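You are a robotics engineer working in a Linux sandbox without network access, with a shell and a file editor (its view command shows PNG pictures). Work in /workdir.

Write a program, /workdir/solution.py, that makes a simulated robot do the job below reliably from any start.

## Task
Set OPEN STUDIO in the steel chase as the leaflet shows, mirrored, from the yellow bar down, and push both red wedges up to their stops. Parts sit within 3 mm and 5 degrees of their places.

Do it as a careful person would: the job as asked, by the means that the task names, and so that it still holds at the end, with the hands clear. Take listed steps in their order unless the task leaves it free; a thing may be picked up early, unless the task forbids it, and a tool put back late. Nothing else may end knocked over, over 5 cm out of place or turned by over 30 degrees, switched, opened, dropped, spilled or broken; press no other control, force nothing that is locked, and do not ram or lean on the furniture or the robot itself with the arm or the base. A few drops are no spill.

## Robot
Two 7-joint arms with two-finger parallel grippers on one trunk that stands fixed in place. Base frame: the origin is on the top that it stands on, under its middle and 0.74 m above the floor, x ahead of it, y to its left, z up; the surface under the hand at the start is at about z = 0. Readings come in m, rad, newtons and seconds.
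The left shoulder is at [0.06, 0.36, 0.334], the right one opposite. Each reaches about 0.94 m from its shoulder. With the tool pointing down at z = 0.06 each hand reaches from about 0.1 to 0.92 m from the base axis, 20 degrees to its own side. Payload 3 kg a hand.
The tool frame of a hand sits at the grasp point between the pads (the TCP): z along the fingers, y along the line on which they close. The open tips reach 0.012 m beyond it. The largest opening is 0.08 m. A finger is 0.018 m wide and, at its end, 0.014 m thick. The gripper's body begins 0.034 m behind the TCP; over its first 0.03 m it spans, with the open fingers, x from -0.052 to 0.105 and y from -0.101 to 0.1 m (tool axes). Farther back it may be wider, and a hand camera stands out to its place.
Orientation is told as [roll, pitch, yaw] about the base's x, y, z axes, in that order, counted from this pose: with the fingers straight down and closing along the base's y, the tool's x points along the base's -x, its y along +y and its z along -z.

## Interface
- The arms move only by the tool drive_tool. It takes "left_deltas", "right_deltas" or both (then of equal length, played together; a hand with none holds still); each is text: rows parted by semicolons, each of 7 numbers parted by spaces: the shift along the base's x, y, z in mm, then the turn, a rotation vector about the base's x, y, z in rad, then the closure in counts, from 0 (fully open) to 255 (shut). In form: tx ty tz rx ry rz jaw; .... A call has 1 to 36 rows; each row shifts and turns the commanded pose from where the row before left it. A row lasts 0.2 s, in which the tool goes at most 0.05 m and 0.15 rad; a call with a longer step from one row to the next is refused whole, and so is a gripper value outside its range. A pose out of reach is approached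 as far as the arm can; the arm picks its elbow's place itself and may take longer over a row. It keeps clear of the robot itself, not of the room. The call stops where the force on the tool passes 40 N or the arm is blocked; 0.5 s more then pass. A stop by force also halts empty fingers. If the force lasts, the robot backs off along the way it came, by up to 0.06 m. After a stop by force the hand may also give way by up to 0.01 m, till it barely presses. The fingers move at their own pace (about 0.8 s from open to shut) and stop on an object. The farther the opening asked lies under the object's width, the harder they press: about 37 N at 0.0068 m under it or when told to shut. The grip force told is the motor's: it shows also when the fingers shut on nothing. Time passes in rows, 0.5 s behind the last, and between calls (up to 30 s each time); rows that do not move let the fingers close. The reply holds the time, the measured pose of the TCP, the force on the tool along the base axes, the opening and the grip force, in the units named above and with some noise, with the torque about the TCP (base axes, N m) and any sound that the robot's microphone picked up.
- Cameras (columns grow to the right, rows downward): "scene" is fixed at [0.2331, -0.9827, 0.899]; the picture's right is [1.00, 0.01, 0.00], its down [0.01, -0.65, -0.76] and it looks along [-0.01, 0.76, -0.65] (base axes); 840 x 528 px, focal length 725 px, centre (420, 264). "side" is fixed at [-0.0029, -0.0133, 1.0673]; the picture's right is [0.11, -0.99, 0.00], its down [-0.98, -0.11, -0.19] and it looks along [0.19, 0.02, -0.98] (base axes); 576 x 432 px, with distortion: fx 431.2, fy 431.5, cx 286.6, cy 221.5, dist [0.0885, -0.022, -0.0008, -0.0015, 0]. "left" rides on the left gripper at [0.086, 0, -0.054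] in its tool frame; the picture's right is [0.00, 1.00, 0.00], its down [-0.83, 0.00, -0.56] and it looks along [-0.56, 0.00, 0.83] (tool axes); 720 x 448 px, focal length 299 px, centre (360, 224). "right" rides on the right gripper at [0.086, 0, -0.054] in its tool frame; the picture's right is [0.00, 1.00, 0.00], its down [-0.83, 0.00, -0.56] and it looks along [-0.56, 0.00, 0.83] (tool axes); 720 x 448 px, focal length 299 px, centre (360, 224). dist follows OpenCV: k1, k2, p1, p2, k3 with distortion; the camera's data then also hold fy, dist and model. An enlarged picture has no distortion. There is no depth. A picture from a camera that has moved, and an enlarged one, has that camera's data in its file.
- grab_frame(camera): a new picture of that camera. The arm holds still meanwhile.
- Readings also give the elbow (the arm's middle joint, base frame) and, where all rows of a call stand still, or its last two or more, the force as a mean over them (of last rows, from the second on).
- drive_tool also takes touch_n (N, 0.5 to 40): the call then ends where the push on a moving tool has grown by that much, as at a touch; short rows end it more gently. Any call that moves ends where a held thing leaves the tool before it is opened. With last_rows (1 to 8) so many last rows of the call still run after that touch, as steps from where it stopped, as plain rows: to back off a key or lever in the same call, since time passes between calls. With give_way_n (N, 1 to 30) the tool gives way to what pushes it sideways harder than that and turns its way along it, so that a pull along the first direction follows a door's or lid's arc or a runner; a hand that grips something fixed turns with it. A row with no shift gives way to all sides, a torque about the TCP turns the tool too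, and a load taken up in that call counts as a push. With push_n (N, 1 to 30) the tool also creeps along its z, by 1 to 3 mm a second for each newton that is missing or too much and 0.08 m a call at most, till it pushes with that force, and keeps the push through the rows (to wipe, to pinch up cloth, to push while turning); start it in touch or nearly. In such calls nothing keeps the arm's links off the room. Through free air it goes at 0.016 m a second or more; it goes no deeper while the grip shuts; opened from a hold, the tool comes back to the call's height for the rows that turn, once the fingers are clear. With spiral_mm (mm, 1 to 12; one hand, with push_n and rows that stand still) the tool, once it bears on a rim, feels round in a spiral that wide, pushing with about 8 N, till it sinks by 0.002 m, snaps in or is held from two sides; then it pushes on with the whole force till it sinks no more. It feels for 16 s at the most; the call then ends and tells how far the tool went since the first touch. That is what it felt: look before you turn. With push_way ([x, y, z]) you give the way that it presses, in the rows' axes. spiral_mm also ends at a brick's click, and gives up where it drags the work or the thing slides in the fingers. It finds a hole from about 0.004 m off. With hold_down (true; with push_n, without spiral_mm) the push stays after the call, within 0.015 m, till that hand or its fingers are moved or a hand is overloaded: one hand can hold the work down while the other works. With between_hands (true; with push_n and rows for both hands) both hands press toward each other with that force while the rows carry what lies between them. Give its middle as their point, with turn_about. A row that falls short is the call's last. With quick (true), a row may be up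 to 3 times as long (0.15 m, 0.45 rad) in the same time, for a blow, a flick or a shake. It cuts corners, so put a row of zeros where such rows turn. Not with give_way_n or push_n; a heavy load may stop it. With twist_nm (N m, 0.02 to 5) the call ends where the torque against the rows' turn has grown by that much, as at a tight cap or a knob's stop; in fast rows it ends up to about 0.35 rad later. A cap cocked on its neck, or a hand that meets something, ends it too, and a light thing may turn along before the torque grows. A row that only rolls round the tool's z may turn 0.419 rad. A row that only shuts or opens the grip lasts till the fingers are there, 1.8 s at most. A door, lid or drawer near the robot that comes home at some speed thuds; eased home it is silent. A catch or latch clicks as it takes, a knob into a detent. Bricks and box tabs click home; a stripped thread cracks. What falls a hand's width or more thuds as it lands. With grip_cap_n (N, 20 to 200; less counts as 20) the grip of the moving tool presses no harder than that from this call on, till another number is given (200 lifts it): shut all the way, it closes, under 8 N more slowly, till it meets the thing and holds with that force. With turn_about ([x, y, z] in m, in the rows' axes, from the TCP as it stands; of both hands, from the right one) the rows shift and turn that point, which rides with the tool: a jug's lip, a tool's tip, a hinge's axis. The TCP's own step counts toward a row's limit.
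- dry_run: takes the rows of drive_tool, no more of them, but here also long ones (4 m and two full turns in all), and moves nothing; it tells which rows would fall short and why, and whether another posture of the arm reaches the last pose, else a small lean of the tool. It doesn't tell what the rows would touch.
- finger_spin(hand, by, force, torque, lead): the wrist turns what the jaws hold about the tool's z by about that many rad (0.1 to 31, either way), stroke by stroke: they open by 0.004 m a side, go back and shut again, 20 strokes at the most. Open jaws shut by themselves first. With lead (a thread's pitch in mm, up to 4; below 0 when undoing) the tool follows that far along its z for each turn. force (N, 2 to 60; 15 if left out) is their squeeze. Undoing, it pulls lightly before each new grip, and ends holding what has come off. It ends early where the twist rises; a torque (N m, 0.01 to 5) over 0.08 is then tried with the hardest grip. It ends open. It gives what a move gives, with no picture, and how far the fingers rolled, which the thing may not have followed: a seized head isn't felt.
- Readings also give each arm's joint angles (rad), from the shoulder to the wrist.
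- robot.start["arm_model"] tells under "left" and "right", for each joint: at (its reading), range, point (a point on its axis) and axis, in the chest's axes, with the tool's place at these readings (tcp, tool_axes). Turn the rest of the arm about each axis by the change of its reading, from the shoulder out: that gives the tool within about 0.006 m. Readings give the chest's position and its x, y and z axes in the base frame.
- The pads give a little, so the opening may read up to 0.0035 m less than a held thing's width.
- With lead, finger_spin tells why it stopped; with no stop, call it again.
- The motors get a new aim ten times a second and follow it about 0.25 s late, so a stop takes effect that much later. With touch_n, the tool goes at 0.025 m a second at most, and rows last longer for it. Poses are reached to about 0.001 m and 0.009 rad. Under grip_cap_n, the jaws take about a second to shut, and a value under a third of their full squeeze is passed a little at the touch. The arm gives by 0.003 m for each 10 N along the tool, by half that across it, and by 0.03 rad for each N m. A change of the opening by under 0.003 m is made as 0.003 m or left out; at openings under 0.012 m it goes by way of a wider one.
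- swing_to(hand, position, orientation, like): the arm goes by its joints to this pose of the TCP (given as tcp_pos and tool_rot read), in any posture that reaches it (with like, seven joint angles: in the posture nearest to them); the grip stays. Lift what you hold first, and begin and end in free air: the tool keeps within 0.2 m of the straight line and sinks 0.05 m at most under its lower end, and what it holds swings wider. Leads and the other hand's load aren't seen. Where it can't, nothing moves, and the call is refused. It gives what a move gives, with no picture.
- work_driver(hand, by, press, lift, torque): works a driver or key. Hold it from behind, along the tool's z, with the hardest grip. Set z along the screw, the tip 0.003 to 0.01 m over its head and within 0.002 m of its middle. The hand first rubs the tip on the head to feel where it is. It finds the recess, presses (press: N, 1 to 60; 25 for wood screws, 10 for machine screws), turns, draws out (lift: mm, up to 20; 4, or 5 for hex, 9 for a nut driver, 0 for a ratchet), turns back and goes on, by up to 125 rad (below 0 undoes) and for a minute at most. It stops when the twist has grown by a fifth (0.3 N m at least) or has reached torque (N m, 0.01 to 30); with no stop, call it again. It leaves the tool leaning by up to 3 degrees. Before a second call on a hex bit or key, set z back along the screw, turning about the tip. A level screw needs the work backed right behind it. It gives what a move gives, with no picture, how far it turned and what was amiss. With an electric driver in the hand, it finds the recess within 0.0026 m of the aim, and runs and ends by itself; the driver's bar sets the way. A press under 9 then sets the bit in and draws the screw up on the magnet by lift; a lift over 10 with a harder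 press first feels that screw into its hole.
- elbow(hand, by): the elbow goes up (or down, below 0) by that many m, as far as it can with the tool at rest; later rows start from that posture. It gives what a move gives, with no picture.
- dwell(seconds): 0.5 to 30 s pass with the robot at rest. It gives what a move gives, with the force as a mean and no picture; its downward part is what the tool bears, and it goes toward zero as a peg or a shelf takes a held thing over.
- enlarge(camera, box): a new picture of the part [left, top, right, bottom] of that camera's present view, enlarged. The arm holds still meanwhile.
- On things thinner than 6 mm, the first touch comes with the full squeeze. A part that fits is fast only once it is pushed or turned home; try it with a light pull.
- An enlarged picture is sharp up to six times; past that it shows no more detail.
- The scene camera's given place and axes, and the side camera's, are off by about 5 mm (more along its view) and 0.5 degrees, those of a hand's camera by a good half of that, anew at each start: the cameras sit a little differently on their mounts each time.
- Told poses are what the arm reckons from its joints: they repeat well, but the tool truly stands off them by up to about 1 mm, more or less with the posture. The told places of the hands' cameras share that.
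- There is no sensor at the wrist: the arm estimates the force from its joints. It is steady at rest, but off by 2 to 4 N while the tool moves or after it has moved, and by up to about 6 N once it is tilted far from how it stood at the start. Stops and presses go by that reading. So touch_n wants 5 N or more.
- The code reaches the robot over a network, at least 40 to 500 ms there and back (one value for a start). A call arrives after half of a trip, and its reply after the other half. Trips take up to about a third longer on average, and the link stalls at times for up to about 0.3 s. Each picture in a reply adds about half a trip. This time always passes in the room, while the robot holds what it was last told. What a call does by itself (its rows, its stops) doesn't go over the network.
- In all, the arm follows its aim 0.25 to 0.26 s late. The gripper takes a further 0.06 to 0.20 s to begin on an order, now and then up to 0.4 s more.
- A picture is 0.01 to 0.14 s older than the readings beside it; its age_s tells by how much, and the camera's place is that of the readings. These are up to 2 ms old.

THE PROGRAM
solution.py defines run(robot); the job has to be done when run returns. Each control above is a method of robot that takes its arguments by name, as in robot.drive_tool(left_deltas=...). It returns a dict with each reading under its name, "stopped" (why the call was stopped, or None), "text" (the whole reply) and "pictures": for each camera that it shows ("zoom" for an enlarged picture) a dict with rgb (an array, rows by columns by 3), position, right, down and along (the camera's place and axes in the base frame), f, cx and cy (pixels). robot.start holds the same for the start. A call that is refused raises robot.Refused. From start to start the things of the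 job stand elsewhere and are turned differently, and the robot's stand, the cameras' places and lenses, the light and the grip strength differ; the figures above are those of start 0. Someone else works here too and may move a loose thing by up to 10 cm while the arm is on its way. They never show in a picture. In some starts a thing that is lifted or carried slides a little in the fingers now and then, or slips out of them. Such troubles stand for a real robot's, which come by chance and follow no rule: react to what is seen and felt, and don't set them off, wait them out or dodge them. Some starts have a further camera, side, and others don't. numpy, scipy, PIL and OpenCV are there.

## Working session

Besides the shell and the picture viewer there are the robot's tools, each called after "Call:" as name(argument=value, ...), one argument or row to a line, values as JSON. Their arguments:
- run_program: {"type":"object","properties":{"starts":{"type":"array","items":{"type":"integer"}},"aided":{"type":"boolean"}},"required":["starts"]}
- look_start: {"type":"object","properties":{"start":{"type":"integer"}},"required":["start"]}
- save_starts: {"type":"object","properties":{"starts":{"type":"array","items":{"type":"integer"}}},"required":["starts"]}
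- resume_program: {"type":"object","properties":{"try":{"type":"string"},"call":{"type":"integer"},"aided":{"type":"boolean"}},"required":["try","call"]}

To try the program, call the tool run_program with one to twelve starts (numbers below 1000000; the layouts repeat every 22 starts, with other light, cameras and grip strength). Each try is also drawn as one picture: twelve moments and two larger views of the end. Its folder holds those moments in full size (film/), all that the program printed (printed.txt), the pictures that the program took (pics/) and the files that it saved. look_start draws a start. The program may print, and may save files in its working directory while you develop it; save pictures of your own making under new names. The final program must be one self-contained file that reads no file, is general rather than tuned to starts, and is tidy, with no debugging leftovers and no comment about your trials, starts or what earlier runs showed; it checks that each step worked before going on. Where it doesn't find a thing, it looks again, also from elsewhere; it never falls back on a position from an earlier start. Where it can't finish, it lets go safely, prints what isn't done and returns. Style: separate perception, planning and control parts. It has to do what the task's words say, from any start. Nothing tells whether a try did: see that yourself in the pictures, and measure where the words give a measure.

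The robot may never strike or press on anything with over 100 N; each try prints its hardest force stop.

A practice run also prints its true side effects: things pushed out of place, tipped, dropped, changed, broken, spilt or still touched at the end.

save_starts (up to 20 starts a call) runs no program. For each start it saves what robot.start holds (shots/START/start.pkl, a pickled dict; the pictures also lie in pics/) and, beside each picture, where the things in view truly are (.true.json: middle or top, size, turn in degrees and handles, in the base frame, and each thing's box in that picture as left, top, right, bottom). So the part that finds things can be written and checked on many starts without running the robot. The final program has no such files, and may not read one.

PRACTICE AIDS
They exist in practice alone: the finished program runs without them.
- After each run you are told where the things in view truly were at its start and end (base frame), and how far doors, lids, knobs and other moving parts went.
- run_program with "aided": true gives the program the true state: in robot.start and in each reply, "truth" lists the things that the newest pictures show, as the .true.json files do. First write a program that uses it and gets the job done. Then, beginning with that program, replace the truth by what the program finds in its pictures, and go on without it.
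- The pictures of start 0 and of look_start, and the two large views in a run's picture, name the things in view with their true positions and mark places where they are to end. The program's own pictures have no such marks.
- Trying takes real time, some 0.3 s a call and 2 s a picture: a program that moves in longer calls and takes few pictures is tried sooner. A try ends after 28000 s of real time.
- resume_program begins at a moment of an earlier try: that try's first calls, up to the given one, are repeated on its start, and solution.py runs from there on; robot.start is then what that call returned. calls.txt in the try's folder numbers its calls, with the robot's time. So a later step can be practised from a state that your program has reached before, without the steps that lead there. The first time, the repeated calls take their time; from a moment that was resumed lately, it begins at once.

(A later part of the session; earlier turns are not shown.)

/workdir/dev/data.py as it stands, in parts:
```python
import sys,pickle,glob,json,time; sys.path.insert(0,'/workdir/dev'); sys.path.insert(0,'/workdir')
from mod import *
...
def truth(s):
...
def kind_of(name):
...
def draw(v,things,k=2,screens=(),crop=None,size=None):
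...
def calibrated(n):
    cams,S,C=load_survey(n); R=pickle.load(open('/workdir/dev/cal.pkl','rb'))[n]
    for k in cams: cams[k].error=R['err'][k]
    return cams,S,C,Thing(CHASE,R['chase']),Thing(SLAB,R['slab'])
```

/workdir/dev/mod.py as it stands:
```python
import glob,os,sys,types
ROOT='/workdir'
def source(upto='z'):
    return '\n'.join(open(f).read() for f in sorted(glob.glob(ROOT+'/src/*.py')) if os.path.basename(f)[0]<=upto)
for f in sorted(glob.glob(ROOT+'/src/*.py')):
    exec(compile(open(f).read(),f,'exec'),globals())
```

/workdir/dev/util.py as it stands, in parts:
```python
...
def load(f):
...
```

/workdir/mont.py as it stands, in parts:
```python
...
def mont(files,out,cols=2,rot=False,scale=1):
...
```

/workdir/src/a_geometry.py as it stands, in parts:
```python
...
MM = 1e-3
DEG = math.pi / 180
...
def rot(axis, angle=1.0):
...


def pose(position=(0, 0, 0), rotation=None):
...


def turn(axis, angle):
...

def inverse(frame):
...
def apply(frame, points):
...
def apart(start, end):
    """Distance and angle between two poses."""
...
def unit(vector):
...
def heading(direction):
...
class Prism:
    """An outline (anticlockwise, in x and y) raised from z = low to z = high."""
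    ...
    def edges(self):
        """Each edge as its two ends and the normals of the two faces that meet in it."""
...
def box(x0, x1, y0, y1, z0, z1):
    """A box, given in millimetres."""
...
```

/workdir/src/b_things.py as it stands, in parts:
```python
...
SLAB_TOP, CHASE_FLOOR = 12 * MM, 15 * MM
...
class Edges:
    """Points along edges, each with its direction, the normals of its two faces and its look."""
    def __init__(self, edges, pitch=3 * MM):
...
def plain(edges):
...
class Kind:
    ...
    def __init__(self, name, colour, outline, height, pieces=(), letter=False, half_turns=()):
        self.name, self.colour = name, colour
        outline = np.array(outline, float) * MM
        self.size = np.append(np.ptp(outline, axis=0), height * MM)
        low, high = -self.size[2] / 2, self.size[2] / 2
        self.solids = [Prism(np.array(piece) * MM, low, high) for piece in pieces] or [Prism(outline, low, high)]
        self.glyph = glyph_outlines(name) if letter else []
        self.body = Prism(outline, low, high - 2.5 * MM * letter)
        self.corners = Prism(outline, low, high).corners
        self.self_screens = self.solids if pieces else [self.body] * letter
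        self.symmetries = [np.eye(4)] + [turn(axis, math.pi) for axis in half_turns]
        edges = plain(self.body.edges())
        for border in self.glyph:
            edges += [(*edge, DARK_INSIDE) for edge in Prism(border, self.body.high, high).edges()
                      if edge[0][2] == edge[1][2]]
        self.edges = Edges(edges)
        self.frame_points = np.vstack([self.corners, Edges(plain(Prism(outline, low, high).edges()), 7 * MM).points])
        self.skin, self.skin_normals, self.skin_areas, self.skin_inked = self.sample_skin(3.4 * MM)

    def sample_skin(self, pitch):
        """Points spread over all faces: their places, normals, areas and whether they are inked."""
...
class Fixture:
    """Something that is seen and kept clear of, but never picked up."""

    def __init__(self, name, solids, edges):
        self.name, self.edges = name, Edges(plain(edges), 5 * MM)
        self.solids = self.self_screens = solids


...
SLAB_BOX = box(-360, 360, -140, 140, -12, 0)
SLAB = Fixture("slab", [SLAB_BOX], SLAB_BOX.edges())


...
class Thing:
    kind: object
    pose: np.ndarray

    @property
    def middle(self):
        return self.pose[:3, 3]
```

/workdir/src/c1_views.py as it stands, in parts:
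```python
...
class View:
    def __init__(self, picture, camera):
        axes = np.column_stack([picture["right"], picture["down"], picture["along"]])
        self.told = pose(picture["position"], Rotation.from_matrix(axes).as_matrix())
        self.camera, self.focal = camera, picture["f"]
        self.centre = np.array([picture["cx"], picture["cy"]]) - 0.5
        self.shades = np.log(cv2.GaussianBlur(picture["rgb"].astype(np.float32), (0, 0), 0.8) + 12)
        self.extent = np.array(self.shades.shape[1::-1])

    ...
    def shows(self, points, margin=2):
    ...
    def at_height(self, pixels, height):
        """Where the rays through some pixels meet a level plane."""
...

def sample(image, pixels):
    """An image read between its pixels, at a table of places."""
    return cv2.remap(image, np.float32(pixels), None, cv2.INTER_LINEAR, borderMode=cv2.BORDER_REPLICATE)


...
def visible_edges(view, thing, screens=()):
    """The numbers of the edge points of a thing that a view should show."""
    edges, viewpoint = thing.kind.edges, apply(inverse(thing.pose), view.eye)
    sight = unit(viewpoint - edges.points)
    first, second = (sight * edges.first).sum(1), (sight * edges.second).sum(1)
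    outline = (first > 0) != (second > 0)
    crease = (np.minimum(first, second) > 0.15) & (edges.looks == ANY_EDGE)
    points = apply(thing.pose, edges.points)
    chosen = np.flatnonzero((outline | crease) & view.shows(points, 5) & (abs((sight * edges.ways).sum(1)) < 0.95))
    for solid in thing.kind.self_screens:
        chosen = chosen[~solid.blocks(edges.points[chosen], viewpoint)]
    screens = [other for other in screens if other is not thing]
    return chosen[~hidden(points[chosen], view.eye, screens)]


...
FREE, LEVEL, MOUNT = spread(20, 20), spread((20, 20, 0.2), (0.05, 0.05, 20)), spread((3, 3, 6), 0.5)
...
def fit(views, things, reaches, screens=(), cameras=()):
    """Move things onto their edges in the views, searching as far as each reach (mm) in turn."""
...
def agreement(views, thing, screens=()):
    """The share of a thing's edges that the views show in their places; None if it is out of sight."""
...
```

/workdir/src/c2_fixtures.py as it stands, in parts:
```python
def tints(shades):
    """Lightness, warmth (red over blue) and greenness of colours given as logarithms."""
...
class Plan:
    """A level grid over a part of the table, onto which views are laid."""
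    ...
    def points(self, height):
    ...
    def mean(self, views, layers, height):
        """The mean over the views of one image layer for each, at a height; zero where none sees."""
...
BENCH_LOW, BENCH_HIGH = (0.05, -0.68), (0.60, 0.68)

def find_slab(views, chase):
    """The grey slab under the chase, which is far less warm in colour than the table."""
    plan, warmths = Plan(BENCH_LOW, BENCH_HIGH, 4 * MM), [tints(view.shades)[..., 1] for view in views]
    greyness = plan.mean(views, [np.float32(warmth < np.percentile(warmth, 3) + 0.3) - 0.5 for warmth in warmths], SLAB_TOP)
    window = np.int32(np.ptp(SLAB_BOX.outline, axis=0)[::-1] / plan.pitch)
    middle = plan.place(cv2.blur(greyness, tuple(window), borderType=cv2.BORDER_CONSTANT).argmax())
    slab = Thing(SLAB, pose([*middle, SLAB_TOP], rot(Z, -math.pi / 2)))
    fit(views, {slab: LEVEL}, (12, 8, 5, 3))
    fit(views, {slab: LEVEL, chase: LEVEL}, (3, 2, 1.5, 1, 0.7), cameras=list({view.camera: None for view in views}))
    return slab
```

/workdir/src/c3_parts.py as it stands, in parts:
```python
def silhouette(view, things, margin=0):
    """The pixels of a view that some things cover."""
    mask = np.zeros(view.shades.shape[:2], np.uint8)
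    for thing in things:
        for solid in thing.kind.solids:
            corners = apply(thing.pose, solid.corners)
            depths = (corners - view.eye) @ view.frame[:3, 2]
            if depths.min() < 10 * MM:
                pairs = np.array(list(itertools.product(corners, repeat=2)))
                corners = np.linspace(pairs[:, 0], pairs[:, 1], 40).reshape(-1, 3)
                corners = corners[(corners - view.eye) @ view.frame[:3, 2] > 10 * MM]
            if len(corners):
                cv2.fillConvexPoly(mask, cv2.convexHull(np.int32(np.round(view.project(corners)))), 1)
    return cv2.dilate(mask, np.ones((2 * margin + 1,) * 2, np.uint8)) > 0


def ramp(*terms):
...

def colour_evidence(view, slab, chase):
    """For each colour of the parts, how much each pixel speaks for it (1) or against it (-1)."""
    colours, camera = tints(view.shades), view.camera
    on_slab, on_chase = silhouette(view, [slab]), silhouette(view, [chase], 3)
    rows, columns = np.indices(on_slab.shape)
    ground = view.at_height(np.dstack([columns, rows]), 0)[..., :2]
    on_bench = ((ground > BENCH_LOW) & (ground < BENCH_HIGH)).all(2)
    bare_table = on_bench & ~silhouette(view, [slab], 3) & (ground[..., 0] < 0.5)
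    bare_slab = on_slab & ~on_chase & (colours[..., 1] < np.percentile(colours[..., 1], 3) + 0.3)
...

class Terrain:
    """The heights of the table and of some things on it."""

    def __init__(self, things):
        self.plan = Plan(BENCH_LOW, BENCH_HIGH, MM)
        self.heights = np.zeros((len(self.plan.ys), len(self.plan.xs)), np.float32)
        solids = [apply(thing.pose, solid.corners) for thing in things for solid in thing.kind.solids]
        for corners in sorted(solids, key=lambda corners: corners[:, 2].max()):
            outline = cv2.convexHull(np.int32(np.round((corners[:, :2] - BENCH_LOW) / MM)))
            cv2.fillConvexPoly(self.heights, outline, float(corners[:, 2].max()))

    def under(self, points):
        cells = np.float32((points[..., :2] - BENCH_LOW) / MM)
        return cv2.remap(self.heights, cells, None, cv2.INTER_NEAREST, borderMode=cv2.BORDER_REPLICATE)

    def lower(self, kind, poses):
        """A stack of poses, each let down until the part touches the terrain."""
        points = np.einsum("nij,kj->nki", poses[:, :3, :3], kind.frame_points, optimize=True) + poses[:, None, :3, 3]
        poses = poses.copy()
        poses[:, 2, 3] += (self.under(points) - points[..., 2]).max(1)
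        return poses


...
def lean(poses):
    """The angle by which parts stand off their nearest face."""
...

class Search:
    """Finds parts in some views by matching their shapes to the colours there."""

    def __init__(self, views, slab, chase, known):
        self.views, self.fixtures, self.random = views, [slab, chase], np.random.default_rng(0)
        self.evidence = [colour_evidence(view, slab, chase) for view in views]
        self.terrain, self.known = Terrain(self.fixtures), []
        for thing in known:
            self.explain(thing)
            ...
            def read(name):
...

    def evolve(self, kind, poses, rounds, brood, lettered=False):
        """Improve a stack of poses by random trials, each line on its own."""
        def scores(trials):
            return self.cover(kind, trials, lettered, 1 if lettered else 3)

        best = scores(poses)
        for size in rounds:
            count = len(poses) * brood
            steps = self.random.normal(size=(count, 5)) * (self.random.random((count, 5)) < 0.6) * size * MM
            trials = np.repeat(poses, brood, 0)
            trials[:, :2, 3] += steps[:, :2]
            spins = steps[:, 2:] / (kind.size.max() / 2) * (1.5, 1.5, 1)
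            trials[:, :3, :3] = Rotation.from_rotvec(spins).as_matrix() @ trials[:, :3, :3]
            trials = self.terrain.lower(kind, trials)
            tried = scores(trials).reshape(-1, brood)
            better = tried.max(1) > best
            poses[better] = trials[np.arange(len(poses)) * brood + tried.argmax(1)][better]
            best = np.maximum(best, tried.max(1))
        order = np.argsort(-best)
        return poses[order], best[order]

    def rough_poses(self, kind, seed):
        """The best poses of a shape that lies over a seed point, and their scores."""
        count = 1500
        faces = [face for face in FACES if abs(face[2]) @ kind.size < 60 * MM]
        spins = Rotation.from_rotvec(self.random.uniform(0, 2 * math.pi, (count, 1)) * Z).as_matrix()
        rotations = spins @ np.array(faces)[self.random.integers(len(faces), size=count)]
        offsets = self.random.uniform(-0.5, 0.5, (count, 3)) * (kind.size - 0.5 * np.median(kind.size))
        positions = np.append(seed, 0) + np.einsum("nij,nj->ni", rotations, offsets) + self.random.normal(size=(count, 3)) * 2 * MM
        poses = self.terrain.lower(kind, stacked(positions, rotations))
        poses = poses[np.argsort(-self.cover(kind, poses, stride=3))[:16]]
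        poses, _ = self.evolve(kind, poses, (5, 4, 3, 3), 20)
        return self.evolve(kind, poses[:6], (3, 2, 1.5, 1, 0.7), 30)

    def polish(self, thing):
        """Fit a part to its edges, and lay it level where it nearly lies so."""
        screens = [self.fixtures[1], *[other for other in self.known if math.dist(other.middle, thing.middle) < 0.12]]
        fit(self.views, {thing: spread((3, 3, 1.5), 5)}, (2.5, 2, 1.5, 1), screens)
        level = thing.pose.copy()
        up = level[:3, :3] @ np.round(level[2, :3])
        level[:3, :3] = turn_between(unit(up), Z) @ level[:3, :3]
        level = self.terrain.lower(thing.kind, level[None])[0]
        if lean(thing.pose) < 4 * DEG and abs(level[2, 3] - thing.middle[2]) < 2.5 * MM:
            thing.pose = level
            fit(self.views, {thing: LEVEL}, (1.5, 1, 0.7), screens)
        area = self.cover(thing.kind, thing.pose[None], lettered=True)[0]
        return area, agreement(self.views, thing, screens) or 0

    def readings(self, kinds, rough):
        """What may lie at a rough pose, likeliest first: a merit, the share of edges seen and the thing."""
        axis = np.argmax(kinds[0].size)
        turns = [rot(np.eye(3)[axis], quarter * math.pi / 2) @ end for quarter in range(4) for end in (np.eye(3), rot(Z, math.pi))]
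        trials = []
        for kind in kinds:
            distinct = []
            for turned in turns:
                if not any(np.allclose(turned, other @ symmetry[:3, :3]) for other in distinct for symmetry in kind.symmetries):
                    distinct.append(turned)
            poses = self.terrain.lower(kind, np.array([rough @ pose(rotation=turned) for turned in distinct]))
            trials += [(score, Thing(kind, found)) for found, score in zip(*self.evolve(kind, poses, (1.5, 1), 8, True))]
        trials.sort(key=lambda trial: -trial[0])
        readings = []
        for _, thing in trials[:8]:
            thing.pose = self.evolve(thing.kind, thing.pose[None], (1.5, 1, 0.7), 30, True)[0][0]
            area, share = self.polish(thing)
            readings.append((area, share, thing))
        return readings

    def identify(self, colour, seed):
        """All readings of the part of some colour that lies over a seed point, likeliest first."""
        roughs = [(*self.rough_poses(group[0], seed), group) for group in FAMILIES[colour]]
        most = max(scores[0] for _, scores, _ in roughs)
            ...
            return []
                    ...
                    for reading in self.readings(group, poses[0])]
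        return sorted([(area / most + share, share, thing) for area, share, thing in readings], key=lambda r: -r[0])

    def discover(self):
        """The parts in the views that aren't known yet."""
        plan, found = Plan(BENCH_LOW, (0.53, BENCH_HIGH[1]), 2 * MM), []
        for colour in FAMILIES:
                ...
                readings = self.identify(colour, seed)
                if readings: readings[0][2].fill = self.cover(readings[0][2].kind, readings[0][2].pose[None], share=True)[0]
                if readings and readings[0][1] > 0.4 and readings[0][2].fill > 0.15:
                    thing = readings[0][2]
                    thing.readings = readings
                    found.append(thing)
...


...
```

View /workdir/pics/a.png

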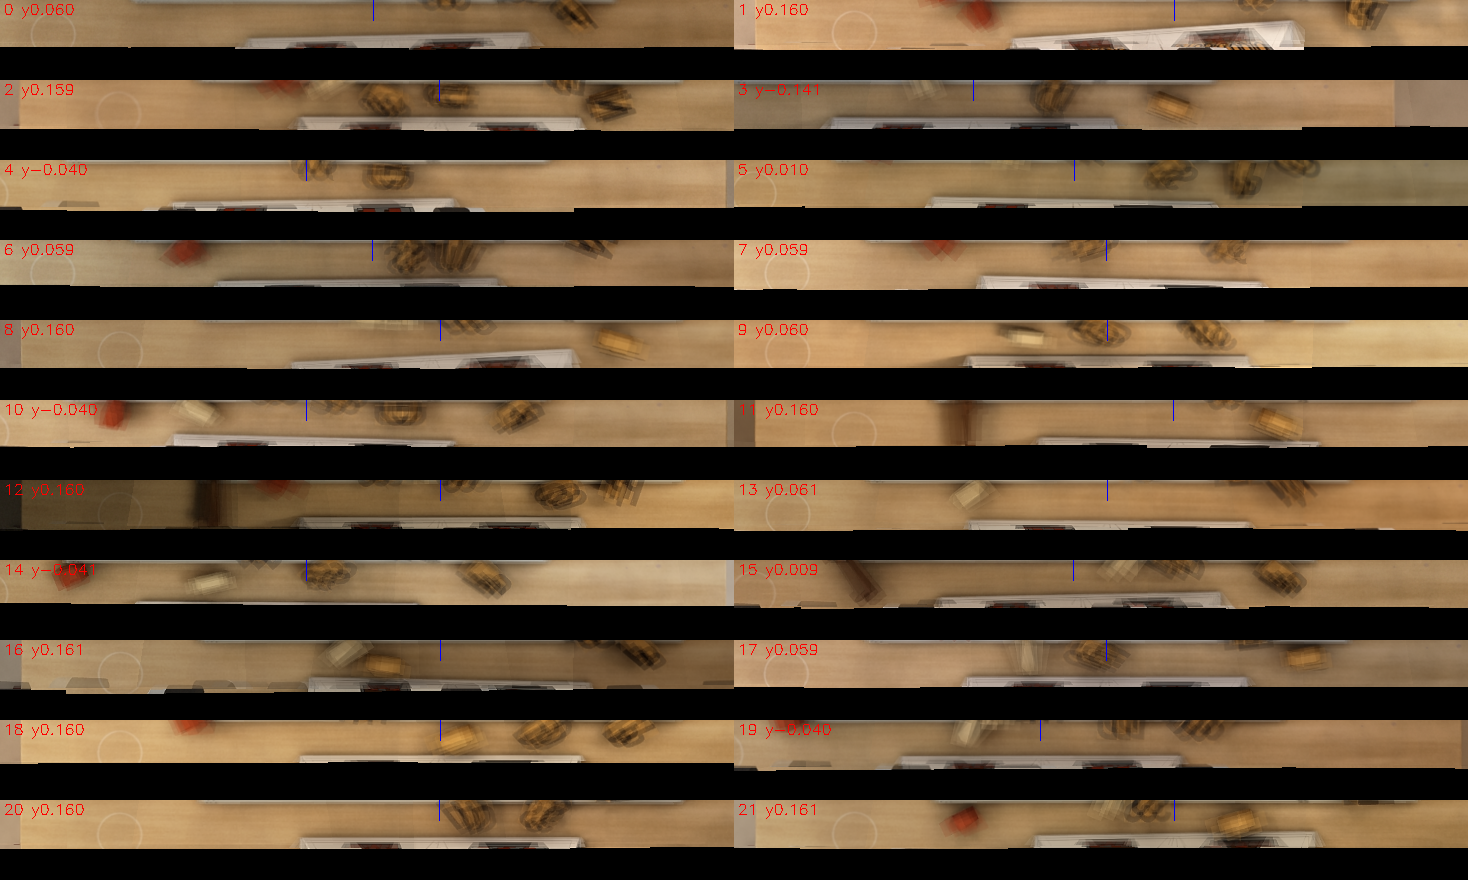

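```bash
cd /workdir
python3 - <<'EOF'
import re
p='/workdir/src/b_things.py'; s=open(p).read()
s=s.replace('''    def __init__(self, name, solids, edges):
        self.name, self.edges = name, Edges(plain(edges), 5 * MM)
''','''    def __init__(self, name, solids, edges=()):
        self.name, self.edges = name, Edges(plain(edges), 5 * MM) if edges else None
''')
s=s.replace('''SLAB = Fixture("slab", [SLAB_BOX], SLAB_BOX.edges())
''','''SLAB = Fixture("slab", [SLAB_BOX], list(SLAB_BOX.edges()))
LEAFLET = Fixture("leaflet", [Prism([(0, 0), (0.25, 0), (0.15, 0.26)], -0.212, 0.212)])
FINGER_SHAPE = Fixture("finger", [box(0, 16, -8, 13, -10, 10),
                                  Prism(np.array([(0, -36), (29, -36), (29, -21), (16, -6), (0, -6)]) * MM, -12 * MM, 12 * MM)])
''')
s=s.replace('''    pose: np.ndarray

    @property''','''    pose: np.ndarray
    merits: dict = field(default_factory=dict)
    inspected: bool = False

    @property''')
s=s.replace('''        self.skin, self.skin_normals, self.skin_areas, self.skin_inked = self.sample_skin(3.4 * MM)
''','''        self.skin, self.skin_normals, self.skin_areas, self.skin_inked = self.sample_skin(3.4 * MM)
        self.skin_faces = np.float32(self.skin_normals @ self.body.normals.T > 0.999)
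''')
open(p,'w').write(s)

p='/workdir/src/c1_views.py'; s=open(p).read()
s=s.replace('''    def __init__(self, picture, camera):
''','''    def __init__(self, picture, camera, screens=()):
''').replace('''        self.camera, self.focal = camera, picture["f"]
''','''        self.camera, self.screens, self.focal = camera, screens, picture["f"]
''').replace('''    screens = [other for other in screens if other is not thing]
''','''    screens = [other for other in (*screens, *view.screens) if other is not thing]
''').replace('''def sample(image, pixels):''','''def finger_screens(tool, opening):
    """The two fingers of a hand, as things that hide what lies behind them."""
    return [Thing(FINGER_SHAPE, tool @ turn(Z, half_turn) @ pose(Y * opening / 2, np.column_stack([Y, Z, X])))
            for half_turn in (0, math.pi)]


def sample(image, pixels):''')
open(p,'w').write(s)

p='/workdir/src/c2_fixtures.py'; s=open(p).read()
i=s.index('def find_slab')
s=s[:i]+'''def greyness(view):
    """The pixels that are far less warm in colour than the table: slab, steel and paper."""
    warmth = tints(view.shades)[..., 1]
    return np.float32(warmth < np.percentile(warmth, 3) + 0.3)


def find_slab(views, chase):
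    """The grey slab under the chase; its edges refine the cameras' errors."""
    plan = Plan(BENCH_LOW, BENCH_HIGH, 4 * MM)
    grey = plan.mean(views, [greyness(view) - 0.5 for view in views], SLAB_TOP)
    window = np.int32(np.ptp(SLAB_BOX.outline, axis=0)[::-1] / plan.pitch)
    middle = plan.place(cv2.blur(grey, tuple(window), borderType=cv2.BORDER_CONSTANT).argmax())
    slab = Thing(SLAB, pose([*middle, SLAB_TOP], rot(Z, -math.pi / 2)))
    fit(views, {slab: LEVEL}, (12, 8, 5, 3))
    fit(views, {slab: LEVEL, chase: LEVEL}, (3, 2, 1.5, 1, 0.7), cameras=list({view.camera: None for view in views}))
    return slab


def find_leaflet(views, slab):
    """The leaflet on its stand beyond the slab, found by its lower edge; None if it stands out of the way."""
    plan = Plan((slab.middle[0], BENCH_LOW[1]), BENCH_HIGH, 2 * MM)
    paper, candidates = plan.mean(views, [greyness(view) for view in views], 0), []
    around = Plan((-0.061, -0.241), (0.062, 0.242), plan.pitch).points(0) + plan.pitch / 2 * (X + Y)
    for angle in np.arange(-12, 12.1) * DEG:
        behind, along, _ = np.moveaxis(around @ rot(Z, angle), 2, 0)
        pattern = np.sign(behind) * (abs(behind) < 8 * MM) * (abs(along) < LEAFLET.solids[0].high)
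        match = cv2.filter2D(paper, -1, pattern / (pattern > 0).sum(), borderType=cv2.BORDER_CONSTANT)
        place = pose([*plan.place(match.argmax()), 0], rot(Z, angle) @ rot(X, math.pi / 2))
        candidates.append((match.max(), Thing(LEAFLET, place)))
    share, leaflet = max(candidates, key=lambda candidate: candidate[0])
    return leaflet if share > 0.25 else None
'''
open(p,'w').write(s)
EOF
cat > dev/t_leaf.py <<'EOF'
import sys; sys.path.insert(0,'/workdir/dev')
from data import *
ims=[];R=pickle.load(open('/workdir/dev/cal.pkl','rb'))
for n in range(22):
    cams,S,C,ch,slab=calibrated(n); t=time.time()
    lf=find_leaflet(S,slab); R[n]['leaflet']=lf and lf.pose
    plan=Plan((0.46,-0.5),(0.58,0.6),1.5*MM)
    im=np.dstack([plan.mean(S,[v.rgb[...,c].astype(np.float32) for v in S],0.0) for c in (2,1,0)])
    im=np.ascontiguousarray(im.transpose(1,0,2)).astype(np.uint8)
    if lf:
        P=apply(lf.pose,[(0,0,-.212),(0,0,.212)]); P=np.int32(np.round((P[:,:2]-(0.46,-0.5))/0.0015))[:,::-1]
        cv2.line(im,tuple(P[0]),tuple(P[1]),(0,255,0),1)
    cv2.putText(im,f'{n} {time.time()-t:.1f}s',(3,14),0,0.5,(0,0,255),1)
    ims.append(im[:60])
pickle.dump(R,open('/workdir/dev/cal.pkl','wb'))
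mont(ims,'/workdir/pics/a.png',2)
EOF
python3 dev/t_leaf.py
```

```text
(no output)
```

View /workdir/pics/a.png

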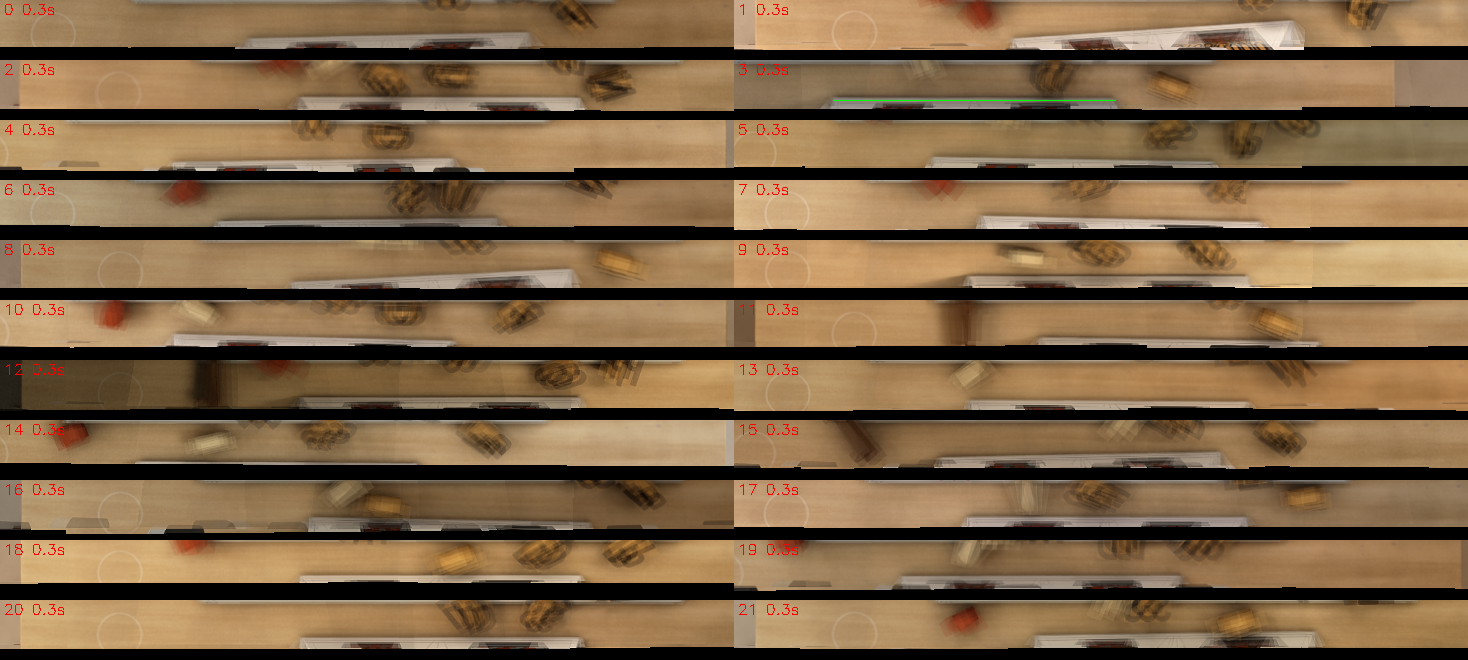

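```bash
cd /workdir && sed -i 's/match = cv2.filter2D(paper, -1, pattern \/ (pattern > 0).sum(), borderType=cv2.BORDER_CONSTANT)/match = cv2.filter2D(paper, -1, pattern \/ (pattern > 0).sum(), borderType=cv2.BORDER_REPLICATE)/' src/c2_fixtures.py && python3 dev/t_leaf.py
```

```text
(no output)
```

View /workdir/pics/a.png

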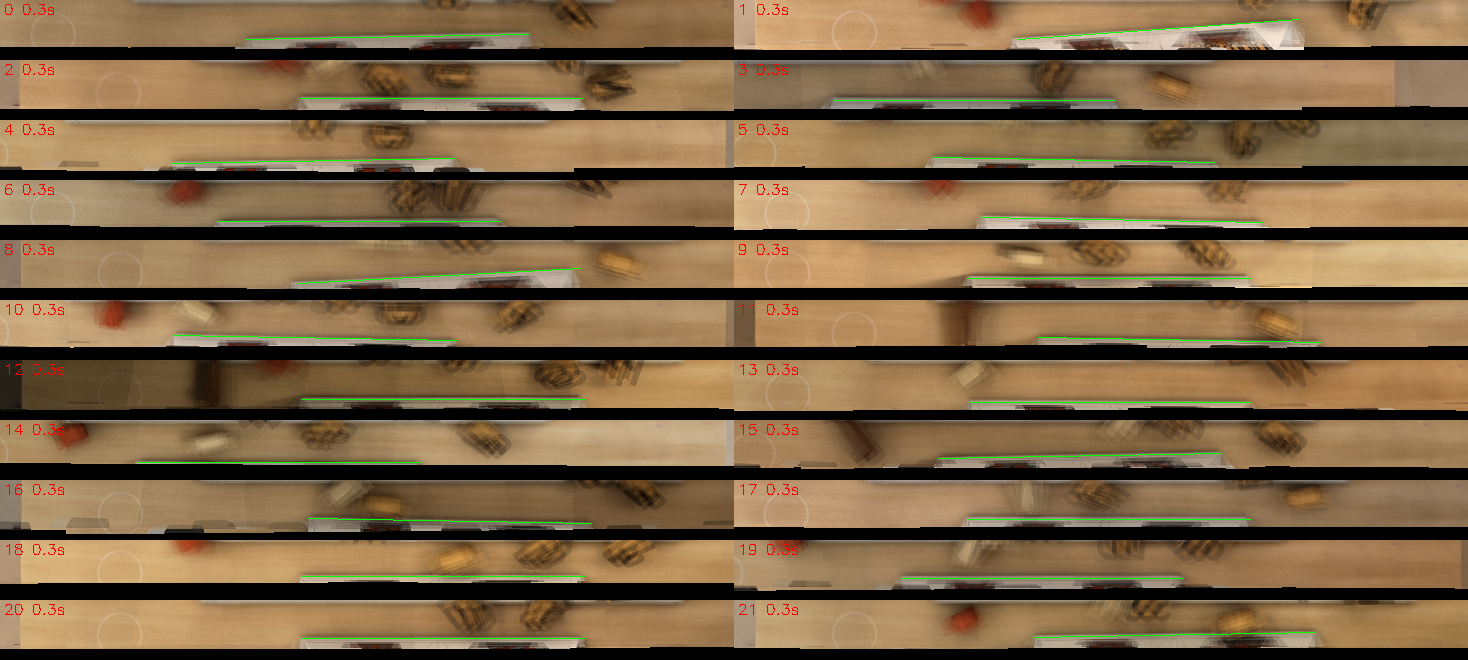

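```bash
cd /workdir && python3 - <<'EOF'
p='/workdir/src/c3_parts.py'; s=open(p).read()
a=s.index('def colour_evidence'); b=s.index('class Terrain')
s=s[:a]+'''def colour_evidence(view, bench):
    """For each colour of the parts, how much each pixel speaks for it (1) or against it (-1)."""
    colours, camera = tints(view.shades), view.camera
    masked = silhouette(view, view.screens, 6) | silhouette(view, bench.leaflets, 2)
    on_slab = silhouette(view, [bench.slab])
    ground = view.at_height(np.dstack(np.indices(masked.shape)[::-1]), 0)[..., :2]
    on_bench = ((ground > BENCH_LOW) & (ground < BENCH_HIGH)).all(2)
    bare_table = on_bench & ~masked & ~silhouette(view, [bench.slab], 3)
    bare_slab = on_slab & ~masked & ~silhouette(view, [bench.chase], 3) & (greyness(view) > 0)
    if bare_slab.mean() > 0.05 or camera.grey is None:
        camera.grey = np.median(colours[bare_slab], 0)
    if bare_table.mean() > 0.25 and bare_slab.mean() > 0.05 or camera.table is None:
        camera.table = np.median(colours[bare_table], 0) - camera.grey
    light, warm, green = cv2.split(colours - camera.grey)
    warm, green = warm * TABLE_WARMTH / camera.table[1], green * TABLE_WARMTH / camera.table[1]

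    def over_table(layer):
        """A layer, less what the bare table shows nearby."""
        stride = round(min(30, 6.5 * MM * view.focal / view.eye[2]))
        filled = np.where(bare_table, layer, np.median(layer[bare_table]) if bare_table.any() else 0)
        return layer - cv2.resize(ndimage.median_filter(filled[::stride, ::stride], 11), layer.shape[::-1])

    paleness = (over_table(cv2.GaussianBlur(green - 0.06 * warm, (0, 0), 1.5))
                + 0.05 * np.clip(over_table(light), 0, 0.3) - 0.012) / 0.008
    pale = np.where(on_slab, np.minimum((warm - 0.2) / 0.07, (green - 0.02) / 0.015), paleness)
    evidence = dict(boxwood=ramp((warm - 0.58) / 0.08, (green - 0.035) / 0.025, (0.2 - green) / 0.03),
                    red=ramp((-0.1 - green) / 0.04, (warm - 0.3) / 0.1),
                    brown=ramp((warm - 0.45) / 0.1, (0.03 - green) / 0.02, (green + 0.1) / 0.03, (-0.45 - light) / 0.15),
                    pale=ramp(pale, (0.64 - warm) / 0.06, (warm - 0.15) / 0.07))
    stroke = np.ones((round(9 * MM * view.focal / view.eye[2]) | 1,) * 2, np.uint8)
    among_wood = cv2.morphologyEx(evidence["boxwood"], cv2.MORPH_CLOSE, stroke)
    evidence["sort"] = np.maximum.reduce([evidence["boxwood"], ramp(among_wood, (-0.4 - light) / 0.15),
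                                          ramp((-0.9 - light) / 0.25, (warm - 0.05) / 0.1, (green + 0.12) / 0.03),
                                          ramp((-0.75 - light) / 0.15, (warm - 0.45) / 0.1, (green + 0.1) / 0.03)])
    return {name: layer * ~masked for name, layer in evidence.items()}


'''+s[b:]
s=s.replace('''def silhouette(''','''TABLE_WARMTH = 0.39


def silhouette(''',1)
a=s.index('class Search'); b=s.index('    def evolve')
s=s[:a]+'''def legibility(kind, areas, shades):
    """For each pose: how well the dark places on each face of a sort match its inked places (-1 to 1)."""
    def within_faces(values):
        means = (areas * values) @ kind.skin_faces / (areas @ kind.skin_faces + 1e-12)
        return values - means @ kind.skin_faces.T

    ink, dark = within_faces(np.float32(kind.skin_inked)), within_faces(-shades)
    return (areas * ink * dark).sum(1) / np.sqrt((areas * ink ** 2).sum(1) * (areas * (dark ** 2 + 0.01)).sum(1) + 1e-18)


class Search:
    """Finds parts in some views by matching their shapes to the colours there."""

    def __init__(self, views, bench, known):
        self.views, self.chase, self.random = views, bench.chase, np.random.default_rng(0)
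        self.evidence = [colour_evidence(view, bench) for view in views]
        self.reds = [np.ascontiguousarray(view.shades[..., 0]) for view in views]
        self.terrain, self.known = Terrain([bench.slab, bench.chase]), []
        for thing in known:
            self.explain(thing)

    def explain(self, thing):
        """From now on, the pixels that a thing covers speak for no other."""
        self.known.append(thing)
        for view, evidence in zip(self.views, self.evidence):
            mask = silhouette(view, [thing], 1)
            for layer in evidence.values():
                layer[mask] = np.minimum(layer[mask], -0.1)

    def votes(self, kind, poses, stride=1):
        """For each view that shows them: the poses' areas of skin, and the evidence and the shades on these."""
        skin = np.float32([*kind.skin[::stride].T, np.ones(len(kind.skin[::stride]))])
        for view, evidence, reds in zip(self.views, self.evidence, self.reds):
            if view.shows(poses[0, :3, 3], -20):
                local = np.float32(inverse(view.frame) @ poses)[:, :3]
                points = local @ skin
                pixels = np.float32(np.dstack([points[:, axis] / points[:, 2] * view.focal + view.centre[axis] for axis in (0, 1)]))
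                facing = np.einsum("nij,ni->nj", local[..., :3], -unit(local[..., 3])) @ np.float32(kind.skin_normals[::stride].T)
                votes = cv2.remap(evidence["sort" if kind.glyph else kind.colour], pixels, None, cv2.INTER_LINEAR)
                areas = np.maximum(facing, 0) * np.float32(kind.skin_areas[::stride] * stride) * (votes != 0)
                yield areas, votes, sample(reds, pixels) if stride == 1 else None

    def cover(self, kind, poses, lettered=False):
        """For each pose: the area that the part would show in the views, weighed by the evidence there."""
        scores = []
        for areas, votes, shades in self.votes(kind, poses, 1 if lettered else 3):
            scores.append((areas * votes).sum(1))
            if lettered and kind.glyph:
                scores[-1] += areas.sum(1).min() * legibility(kind, areas, shades)
        return sum(scores) / max(len(scores), 1) * (1 - 0.1 * lean(poses))

    def qualities(self, thing):
        """How well a part matches: the share of its edges and of its area that show, and its legibility."""
        total = filled = legible = 0
        for areas, votes, shades in self.votes(thing.kind, thing.pose[None]):
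            total, filled = total + areas.sum(), filled + (areas * votes).sum()
            legible += areas.sum() * legibility(thing.kind, areas, shades)[0] if thing.kind.glyph else 0
        return agreement(self.views, thing, self.screens(thing)) or 0, filled / (total + 1e-9), legible / (total + 1e-9)

    def screens(self, thing):
        return [self.chase, *[other for other in self.known if math.dist(other.middle, thing.middle) < 0.12]]

'''+s[b:]
s=s.replace('''        def scores(trials):
            return self.cover(kind, trials, lettered, 1 if lettered else 3)

        best = scores(poses)
''','''        best = self.cover(kind, poses, lettered)
''').replace('tried = scores(trials).reshape','tried = self.cover(kind, trials, lettered).reshape').replace('self.cover(kind, poses, stride=3)','self.cover(kind, poses)')
s=s.replace('''        screens = [self.fixtures[1], *[other for other in self.known if math.dist(other.middle, thing.middle) < 0.12]]
''','''        screens = self.screens(thing)
''').replace('''        area = self.cover(thing.kind, thing.pose[None], lettered=True)[0]
        return area, agreement(self.views, thing, screens) or 0
''','')
s=s.replace('''            area, share = self.polish(thing)
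            readings.append((area, share, thing))
''','''            self.polish(thing)
            readings.append((self.cover(thing.kind, thing.pose[None])[0], *self.qualities(thing), thing))
''')
s=s.replace('''        return sorted([(area / most + share, share, thing) for area, share, thing in readings], key=lambda r: -r[0])
''','''        return sorted([(area / most + share + legible, share, fill, legible, thing) for area, share, fill, legible, thing in readings], key=lambda r: -r[0])
''')
s=s.replace('''Plan(BENCH_LOW, (0.53, BENCH_HIGH[1]), 2 * MM)''','''Plan(BENCH_LOW, BENCH_HIGH, 2 * MM)''')
s=s.replace('''                if readings: readings[0][2].fill = self.cover(readings[0][2].kind, readings[0][2].pose[None], share=True)[0]
                if readings and readings[0][1] > 0.4 and readings[0][2].fill > 0.15:
                    thing = readings[0][2]
''','''                if readings and readings[0][1] > 0.4 and readings[0][2] > 0.15:
                    thing = readings[0][-1]
''').replace('''            poses = self.terrain.lower(kind, np.array([rough @ pose(rotation=turned) for turned in distinct]))
            trials += [(score, Thing(kind, found)) for found, score in zip(*self.evolve(kind, poses, (1.5, 1), 8, True))]
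''','''            poses = self.terrain.lower(kind, np.array([rough @ pose(rotation=turned) for turned in distinct]))
            trials += [(score, Thing(kind, found)) for found, score in zip(*self.evolve(kind, poses, (1.5, 1), 8, True))]
''').replace("scores[-1] += areas.sum(1).min() * legibility(kind, areas, shades)","scores[-1] += 1500 * MM ** 2 * legibility(kind, areas, shades)")
open(p,'w').write(s)
EOF
cat > dev/t_detect.py <<'EOF'
import sys; sys.path.insert(0,'/workdir/dev')
from data import *
import types
cv2.setNumThreads(1)
def same(a,b): return a.kind is b.kind and min(apart(a.pose@s,b.pose)[1] for s in a.kind.symmetries)<0.4
def q(f): r=f.readings[0]; return f"s{r[1]:.2f} f{r[2]:.2f} l{r[3]:.2f}"
def compare(n,found):
    msgs=[]; left=list(found)
    for t in truth(n):
        k=kind_of(t['name']); f=min(left,key=lambda f:math.dist(f.middle,t['centre']),default=None)
        if f is None or math.dist(f.middle,t['centre'])>0.015: msgs.append(f"MISS {k.name} {t['centre']} t{t['tilt']}"); continue
        left.remove(f); tilt=np.arccos(np.clip(f.pose[2,2],-1,1))/DEG
        if len(k.symmetries)==4: tilt=min(tilt,180-tilt)
        m=180 if len(k.symmetries)>1 else 360; dy=(heading(f.pose[:,0])/DEG-t['yaw']+m/2)%m-m/2
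        e=math.dist(f.middle,t['centre'])*1000
        r=getattr(f,'readings',None); mar=r[0][0]-next((x[0] for x in r if not same(x[-1],f)),0) if r else 9
        if f.kind is not k or e>3.5 or abs(tilt-t['tilt'])>5 or (t['tilt']<60 and abs(dy)>5): msgs.append(f"BAD {k.name}->{f.kind.name} e{e:.1f} t{t['tilt']}/{tilt:.0f} dy{dy:.0f} m{mar:.2f} {q(f)}")
    if sorted(f.kind.name for f in left)!=['H','L']: msgs+=[f"+{f.kind.name}"+('' if f.kind.name in 'HL' else f" {f.middle*1000} {q(f)}") for f in left]
    return msgs
def bench_of(n):
    cams,S,C,ch,slab=calibrated(n); lf=pickle.load(open('/workdir/dev/cal.pkl','rb'))[n]['leaflet']
    return S,types.SimpleNamespace(slab=slab,chase=ch,leaflets=[Thing(LEAFLET,lf)])
def one(n):
    S,bench=bench_of(n); t0=time.time()
    found=Search(S,bench,[]).discover()
    pickle.dump([(f.kind.name,f.pose) for f in found],open(f'/workdir/dev/found{n}.pkl','wb'))
    if len(sys.argv)==2: mont([draw(v,found,2) for v in (S[2],S[3])],'/workdir/pics/a.png',1)
    return f"{n} {time.time()-t0:.0f}s min s{min(f.readings[0][1] for f in found):.2f} f{min(f.readings[0][2] for f in found):.2f} "+'; '.join(compare(n,found))
if __name__=='__main__':
    import multiprocessing as mp
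    with mp.Pool(2) as p:
        for r in p.imap(one,[int(a) for a in sys.argv[1:]] or range(22)): print(r,flush=True)
EOF
OMP_NUM_THREADS=1 python3 dev/t_detect.py
```

```text
0 12s min s0.67 f0.40 BAD T->E e3.1 t90/91 dy-10 m0.03 s0.73 f0.82 l0.54; BAD wedge->wedge e5.5 t21/173 dy-6 m0.04 s0.67 f0.84 l0.00
1 14s min s0.68 f0.55 
2 12s min s0.62 f0.64 BAD wedge->wedge e3.8 t0/180 dy-7 m0.08 s0.67 f0.82 l0.00
3 13s min s0.41 f0.16 BAD wedge->wedge e2.2 t0/180 dy-6 m0.22 s0.76 f0.89 l0.00; +T [225.31 103.05  27.17] s0.41 f0.79 l0.22; +H
4 13s min s0.66 f0.61 
5 13s min s0.62 f0.52 BAD wedge->wedge e2.4 t0/180 dy-6 m0.00 s0.74 f0.86 l0.00
6 14s min s0.69 f0.41 
7 14s min s0.62 f0.46 BAD P->U e4.0 t90/90 dy86 m0.09 s0.62 f0.96 l0.61; BAD wedge->wedge e2.8 t0/180 dy-6 m0.01 s0.77 f0.89 l0.00
8 19s min s0.64 f0.48 
9 14s min s0.66 f0.65 BAD I->I e2.5 t90/102 dy-46 m0.40 s0.77 f0.98 l0.80; BAD wedge->wedge e1.4 t0/180 dy-6 m0.06 s0.76 f0.93 l0.00
10 14s min s0.41 f0.23 BAD T->L e1.8 t90/89 dy26 m0.02 s0.76 f0.91 l0.45; BAD D->D e0.6 t0/5 dy-1 m0.24 s0.64 f0.62 l0.71; BAD reglet->reglet e5.6 t0/0 dy-0 m0.36 s0.79 f0.36 l0.00; BAD wedge->wedge e2.6 t26/153 dy-7 m0.05 s0.77 f0.82 l0.00; +L; +H; +I [ 144.51 -194.65   11.69] s0.41 f0.23 l0.37
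11 14s min s0.65 f0.62 BAD U->D e1.2 t90/90 dy-167 m0.02 s0.78 f0.92 l0.68
12 17s min s0.70 f0.37 BAD wedge->wedge e3.1 t0/180 dy-7 m0.03 s0.81 f0.87 l0.00
13 13s min s0.64 f0.48 BAD wedge->wedge e2.3 t0/180 dy-4 m0.06 s0.79 f0.93 l0.00; BAD wedge->wedge e2.6 t0/180 dy-7 m0.00 s0.83 f0.93 l0.00
14 12s min s0.63 f0.65 BAD wedge->wedge e2.7 t0/179 dy-7 m0.03 s0.80 f0.79 l0.00
15 12s min s0.67 f0.58 BAD wedge->wedge e3.9 t0/180 dy-7 m0.02 s0.73 f0.90 l0.00; BAD wedge->wedge e2.5 t0/180 dy-7 m0.02 s0.82 f0.86 l0.00
16 11s min s0.70 f0.64 
17 12s min s0.69 f0.55 BAD P->L e3.1 t90/89 dy-144 m0.03 s0.73 f0.98 l0.63; BAD wedge->wedge e0.6 t0/180 dy-5 m0.03 s0.76 f0.89 l0.00; BAD wedge->wedge e3.5 t0/180 dy-6 m0.07 s0.82 f0.92 l0.00
18 15s min s0.49 f0.36 BAD S->U e2.2 t90/90 dy-89 m0.04 s0.75 f0.92 l0.58; BAD T->L e1.9 t90/89 dy52 m0.05 s0.78 f0.97 l0.52; +H; +L; +I [ 162.82 -131.74   14.91] s0.49 f0.36 l0.13
19 13s min s0.46 f0.58 BAD N->N e2.7 t28/15 dy1 m0.09 s0.55 f0.85 l0.24; BAD I->I e6.2 t0/10 dy-0 m0.05 s0.46 f0.76 l0.73; BAD reglet->reglet e2.8 t0/16 dy-0 m0.03 s0.55 f0.74 l0.00; BAD foot stick->foot stick e3.7 t0/4 dy0 m0.37 s0.90 f0.82 l0.00; BAD wedge->wedge e3.6 t0/180 dy-6 m0.02 s0.71 f0.85 l0.00; BAD wedge->wedge e2.7 t27/153 dy-8 m0.06 s0.84 f0.91 l0.00
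20 14s min s0.69 f0.62 BAD wedge->wedge e1.1 t33/147 dy-7 m0.03 s0.85 f0.87 l0.00; BAD wedge->wedge e3.4 t0/180 dy-7 m0.07 s0.84 f0.87 l0.00
21 12s min s0.70 f0.51 BAD O->N e1.2 t90/90 dy29 m0.02 s0.75 f0.88 l0.50
```

```bash
cd /workdir && cat > dev/t_show.py <<'EOF'
import sys; sys.path.insert(0,'/workdir/dev')
from t_detect import *
KINDS={k.name:k for k in [*SORTS.values(),SPACER,REGLET,WEDGE,STICK]}
def found(n): return [Thing(KINDS[a],b) for a,b in pickle.load(open(f'/workdir/dev/found{n}.pkl','rb'))]
if __name__=='__main__':
    ims=[]
    for a in sys.argv[1:]:
        n,name=a.split(':'); n=int(n); S,b=bench_of(n)
        for t in found(n):
            if t.kind.name.startswith(name):
                vs=sorted([v for v in S if v.shows(t.middle,15)],key=lambda v:math.dist(v.eye,t.middle))[:3]
                row=[draw(v,[t],4,crop=t.middle,size=max(0.035,t.kind.size.max()*0.6)) for v in vs]
                ims+=row+[row[0]*0]*(3-len(row))
    mont(ims,'/workdir/pics/a.png',6)
EOF
python3 dev/t_show.py 15:wedge 3:wedge 19:N 19:I 19:reglet 19:foot 3:T
```

```text
(no output)
```

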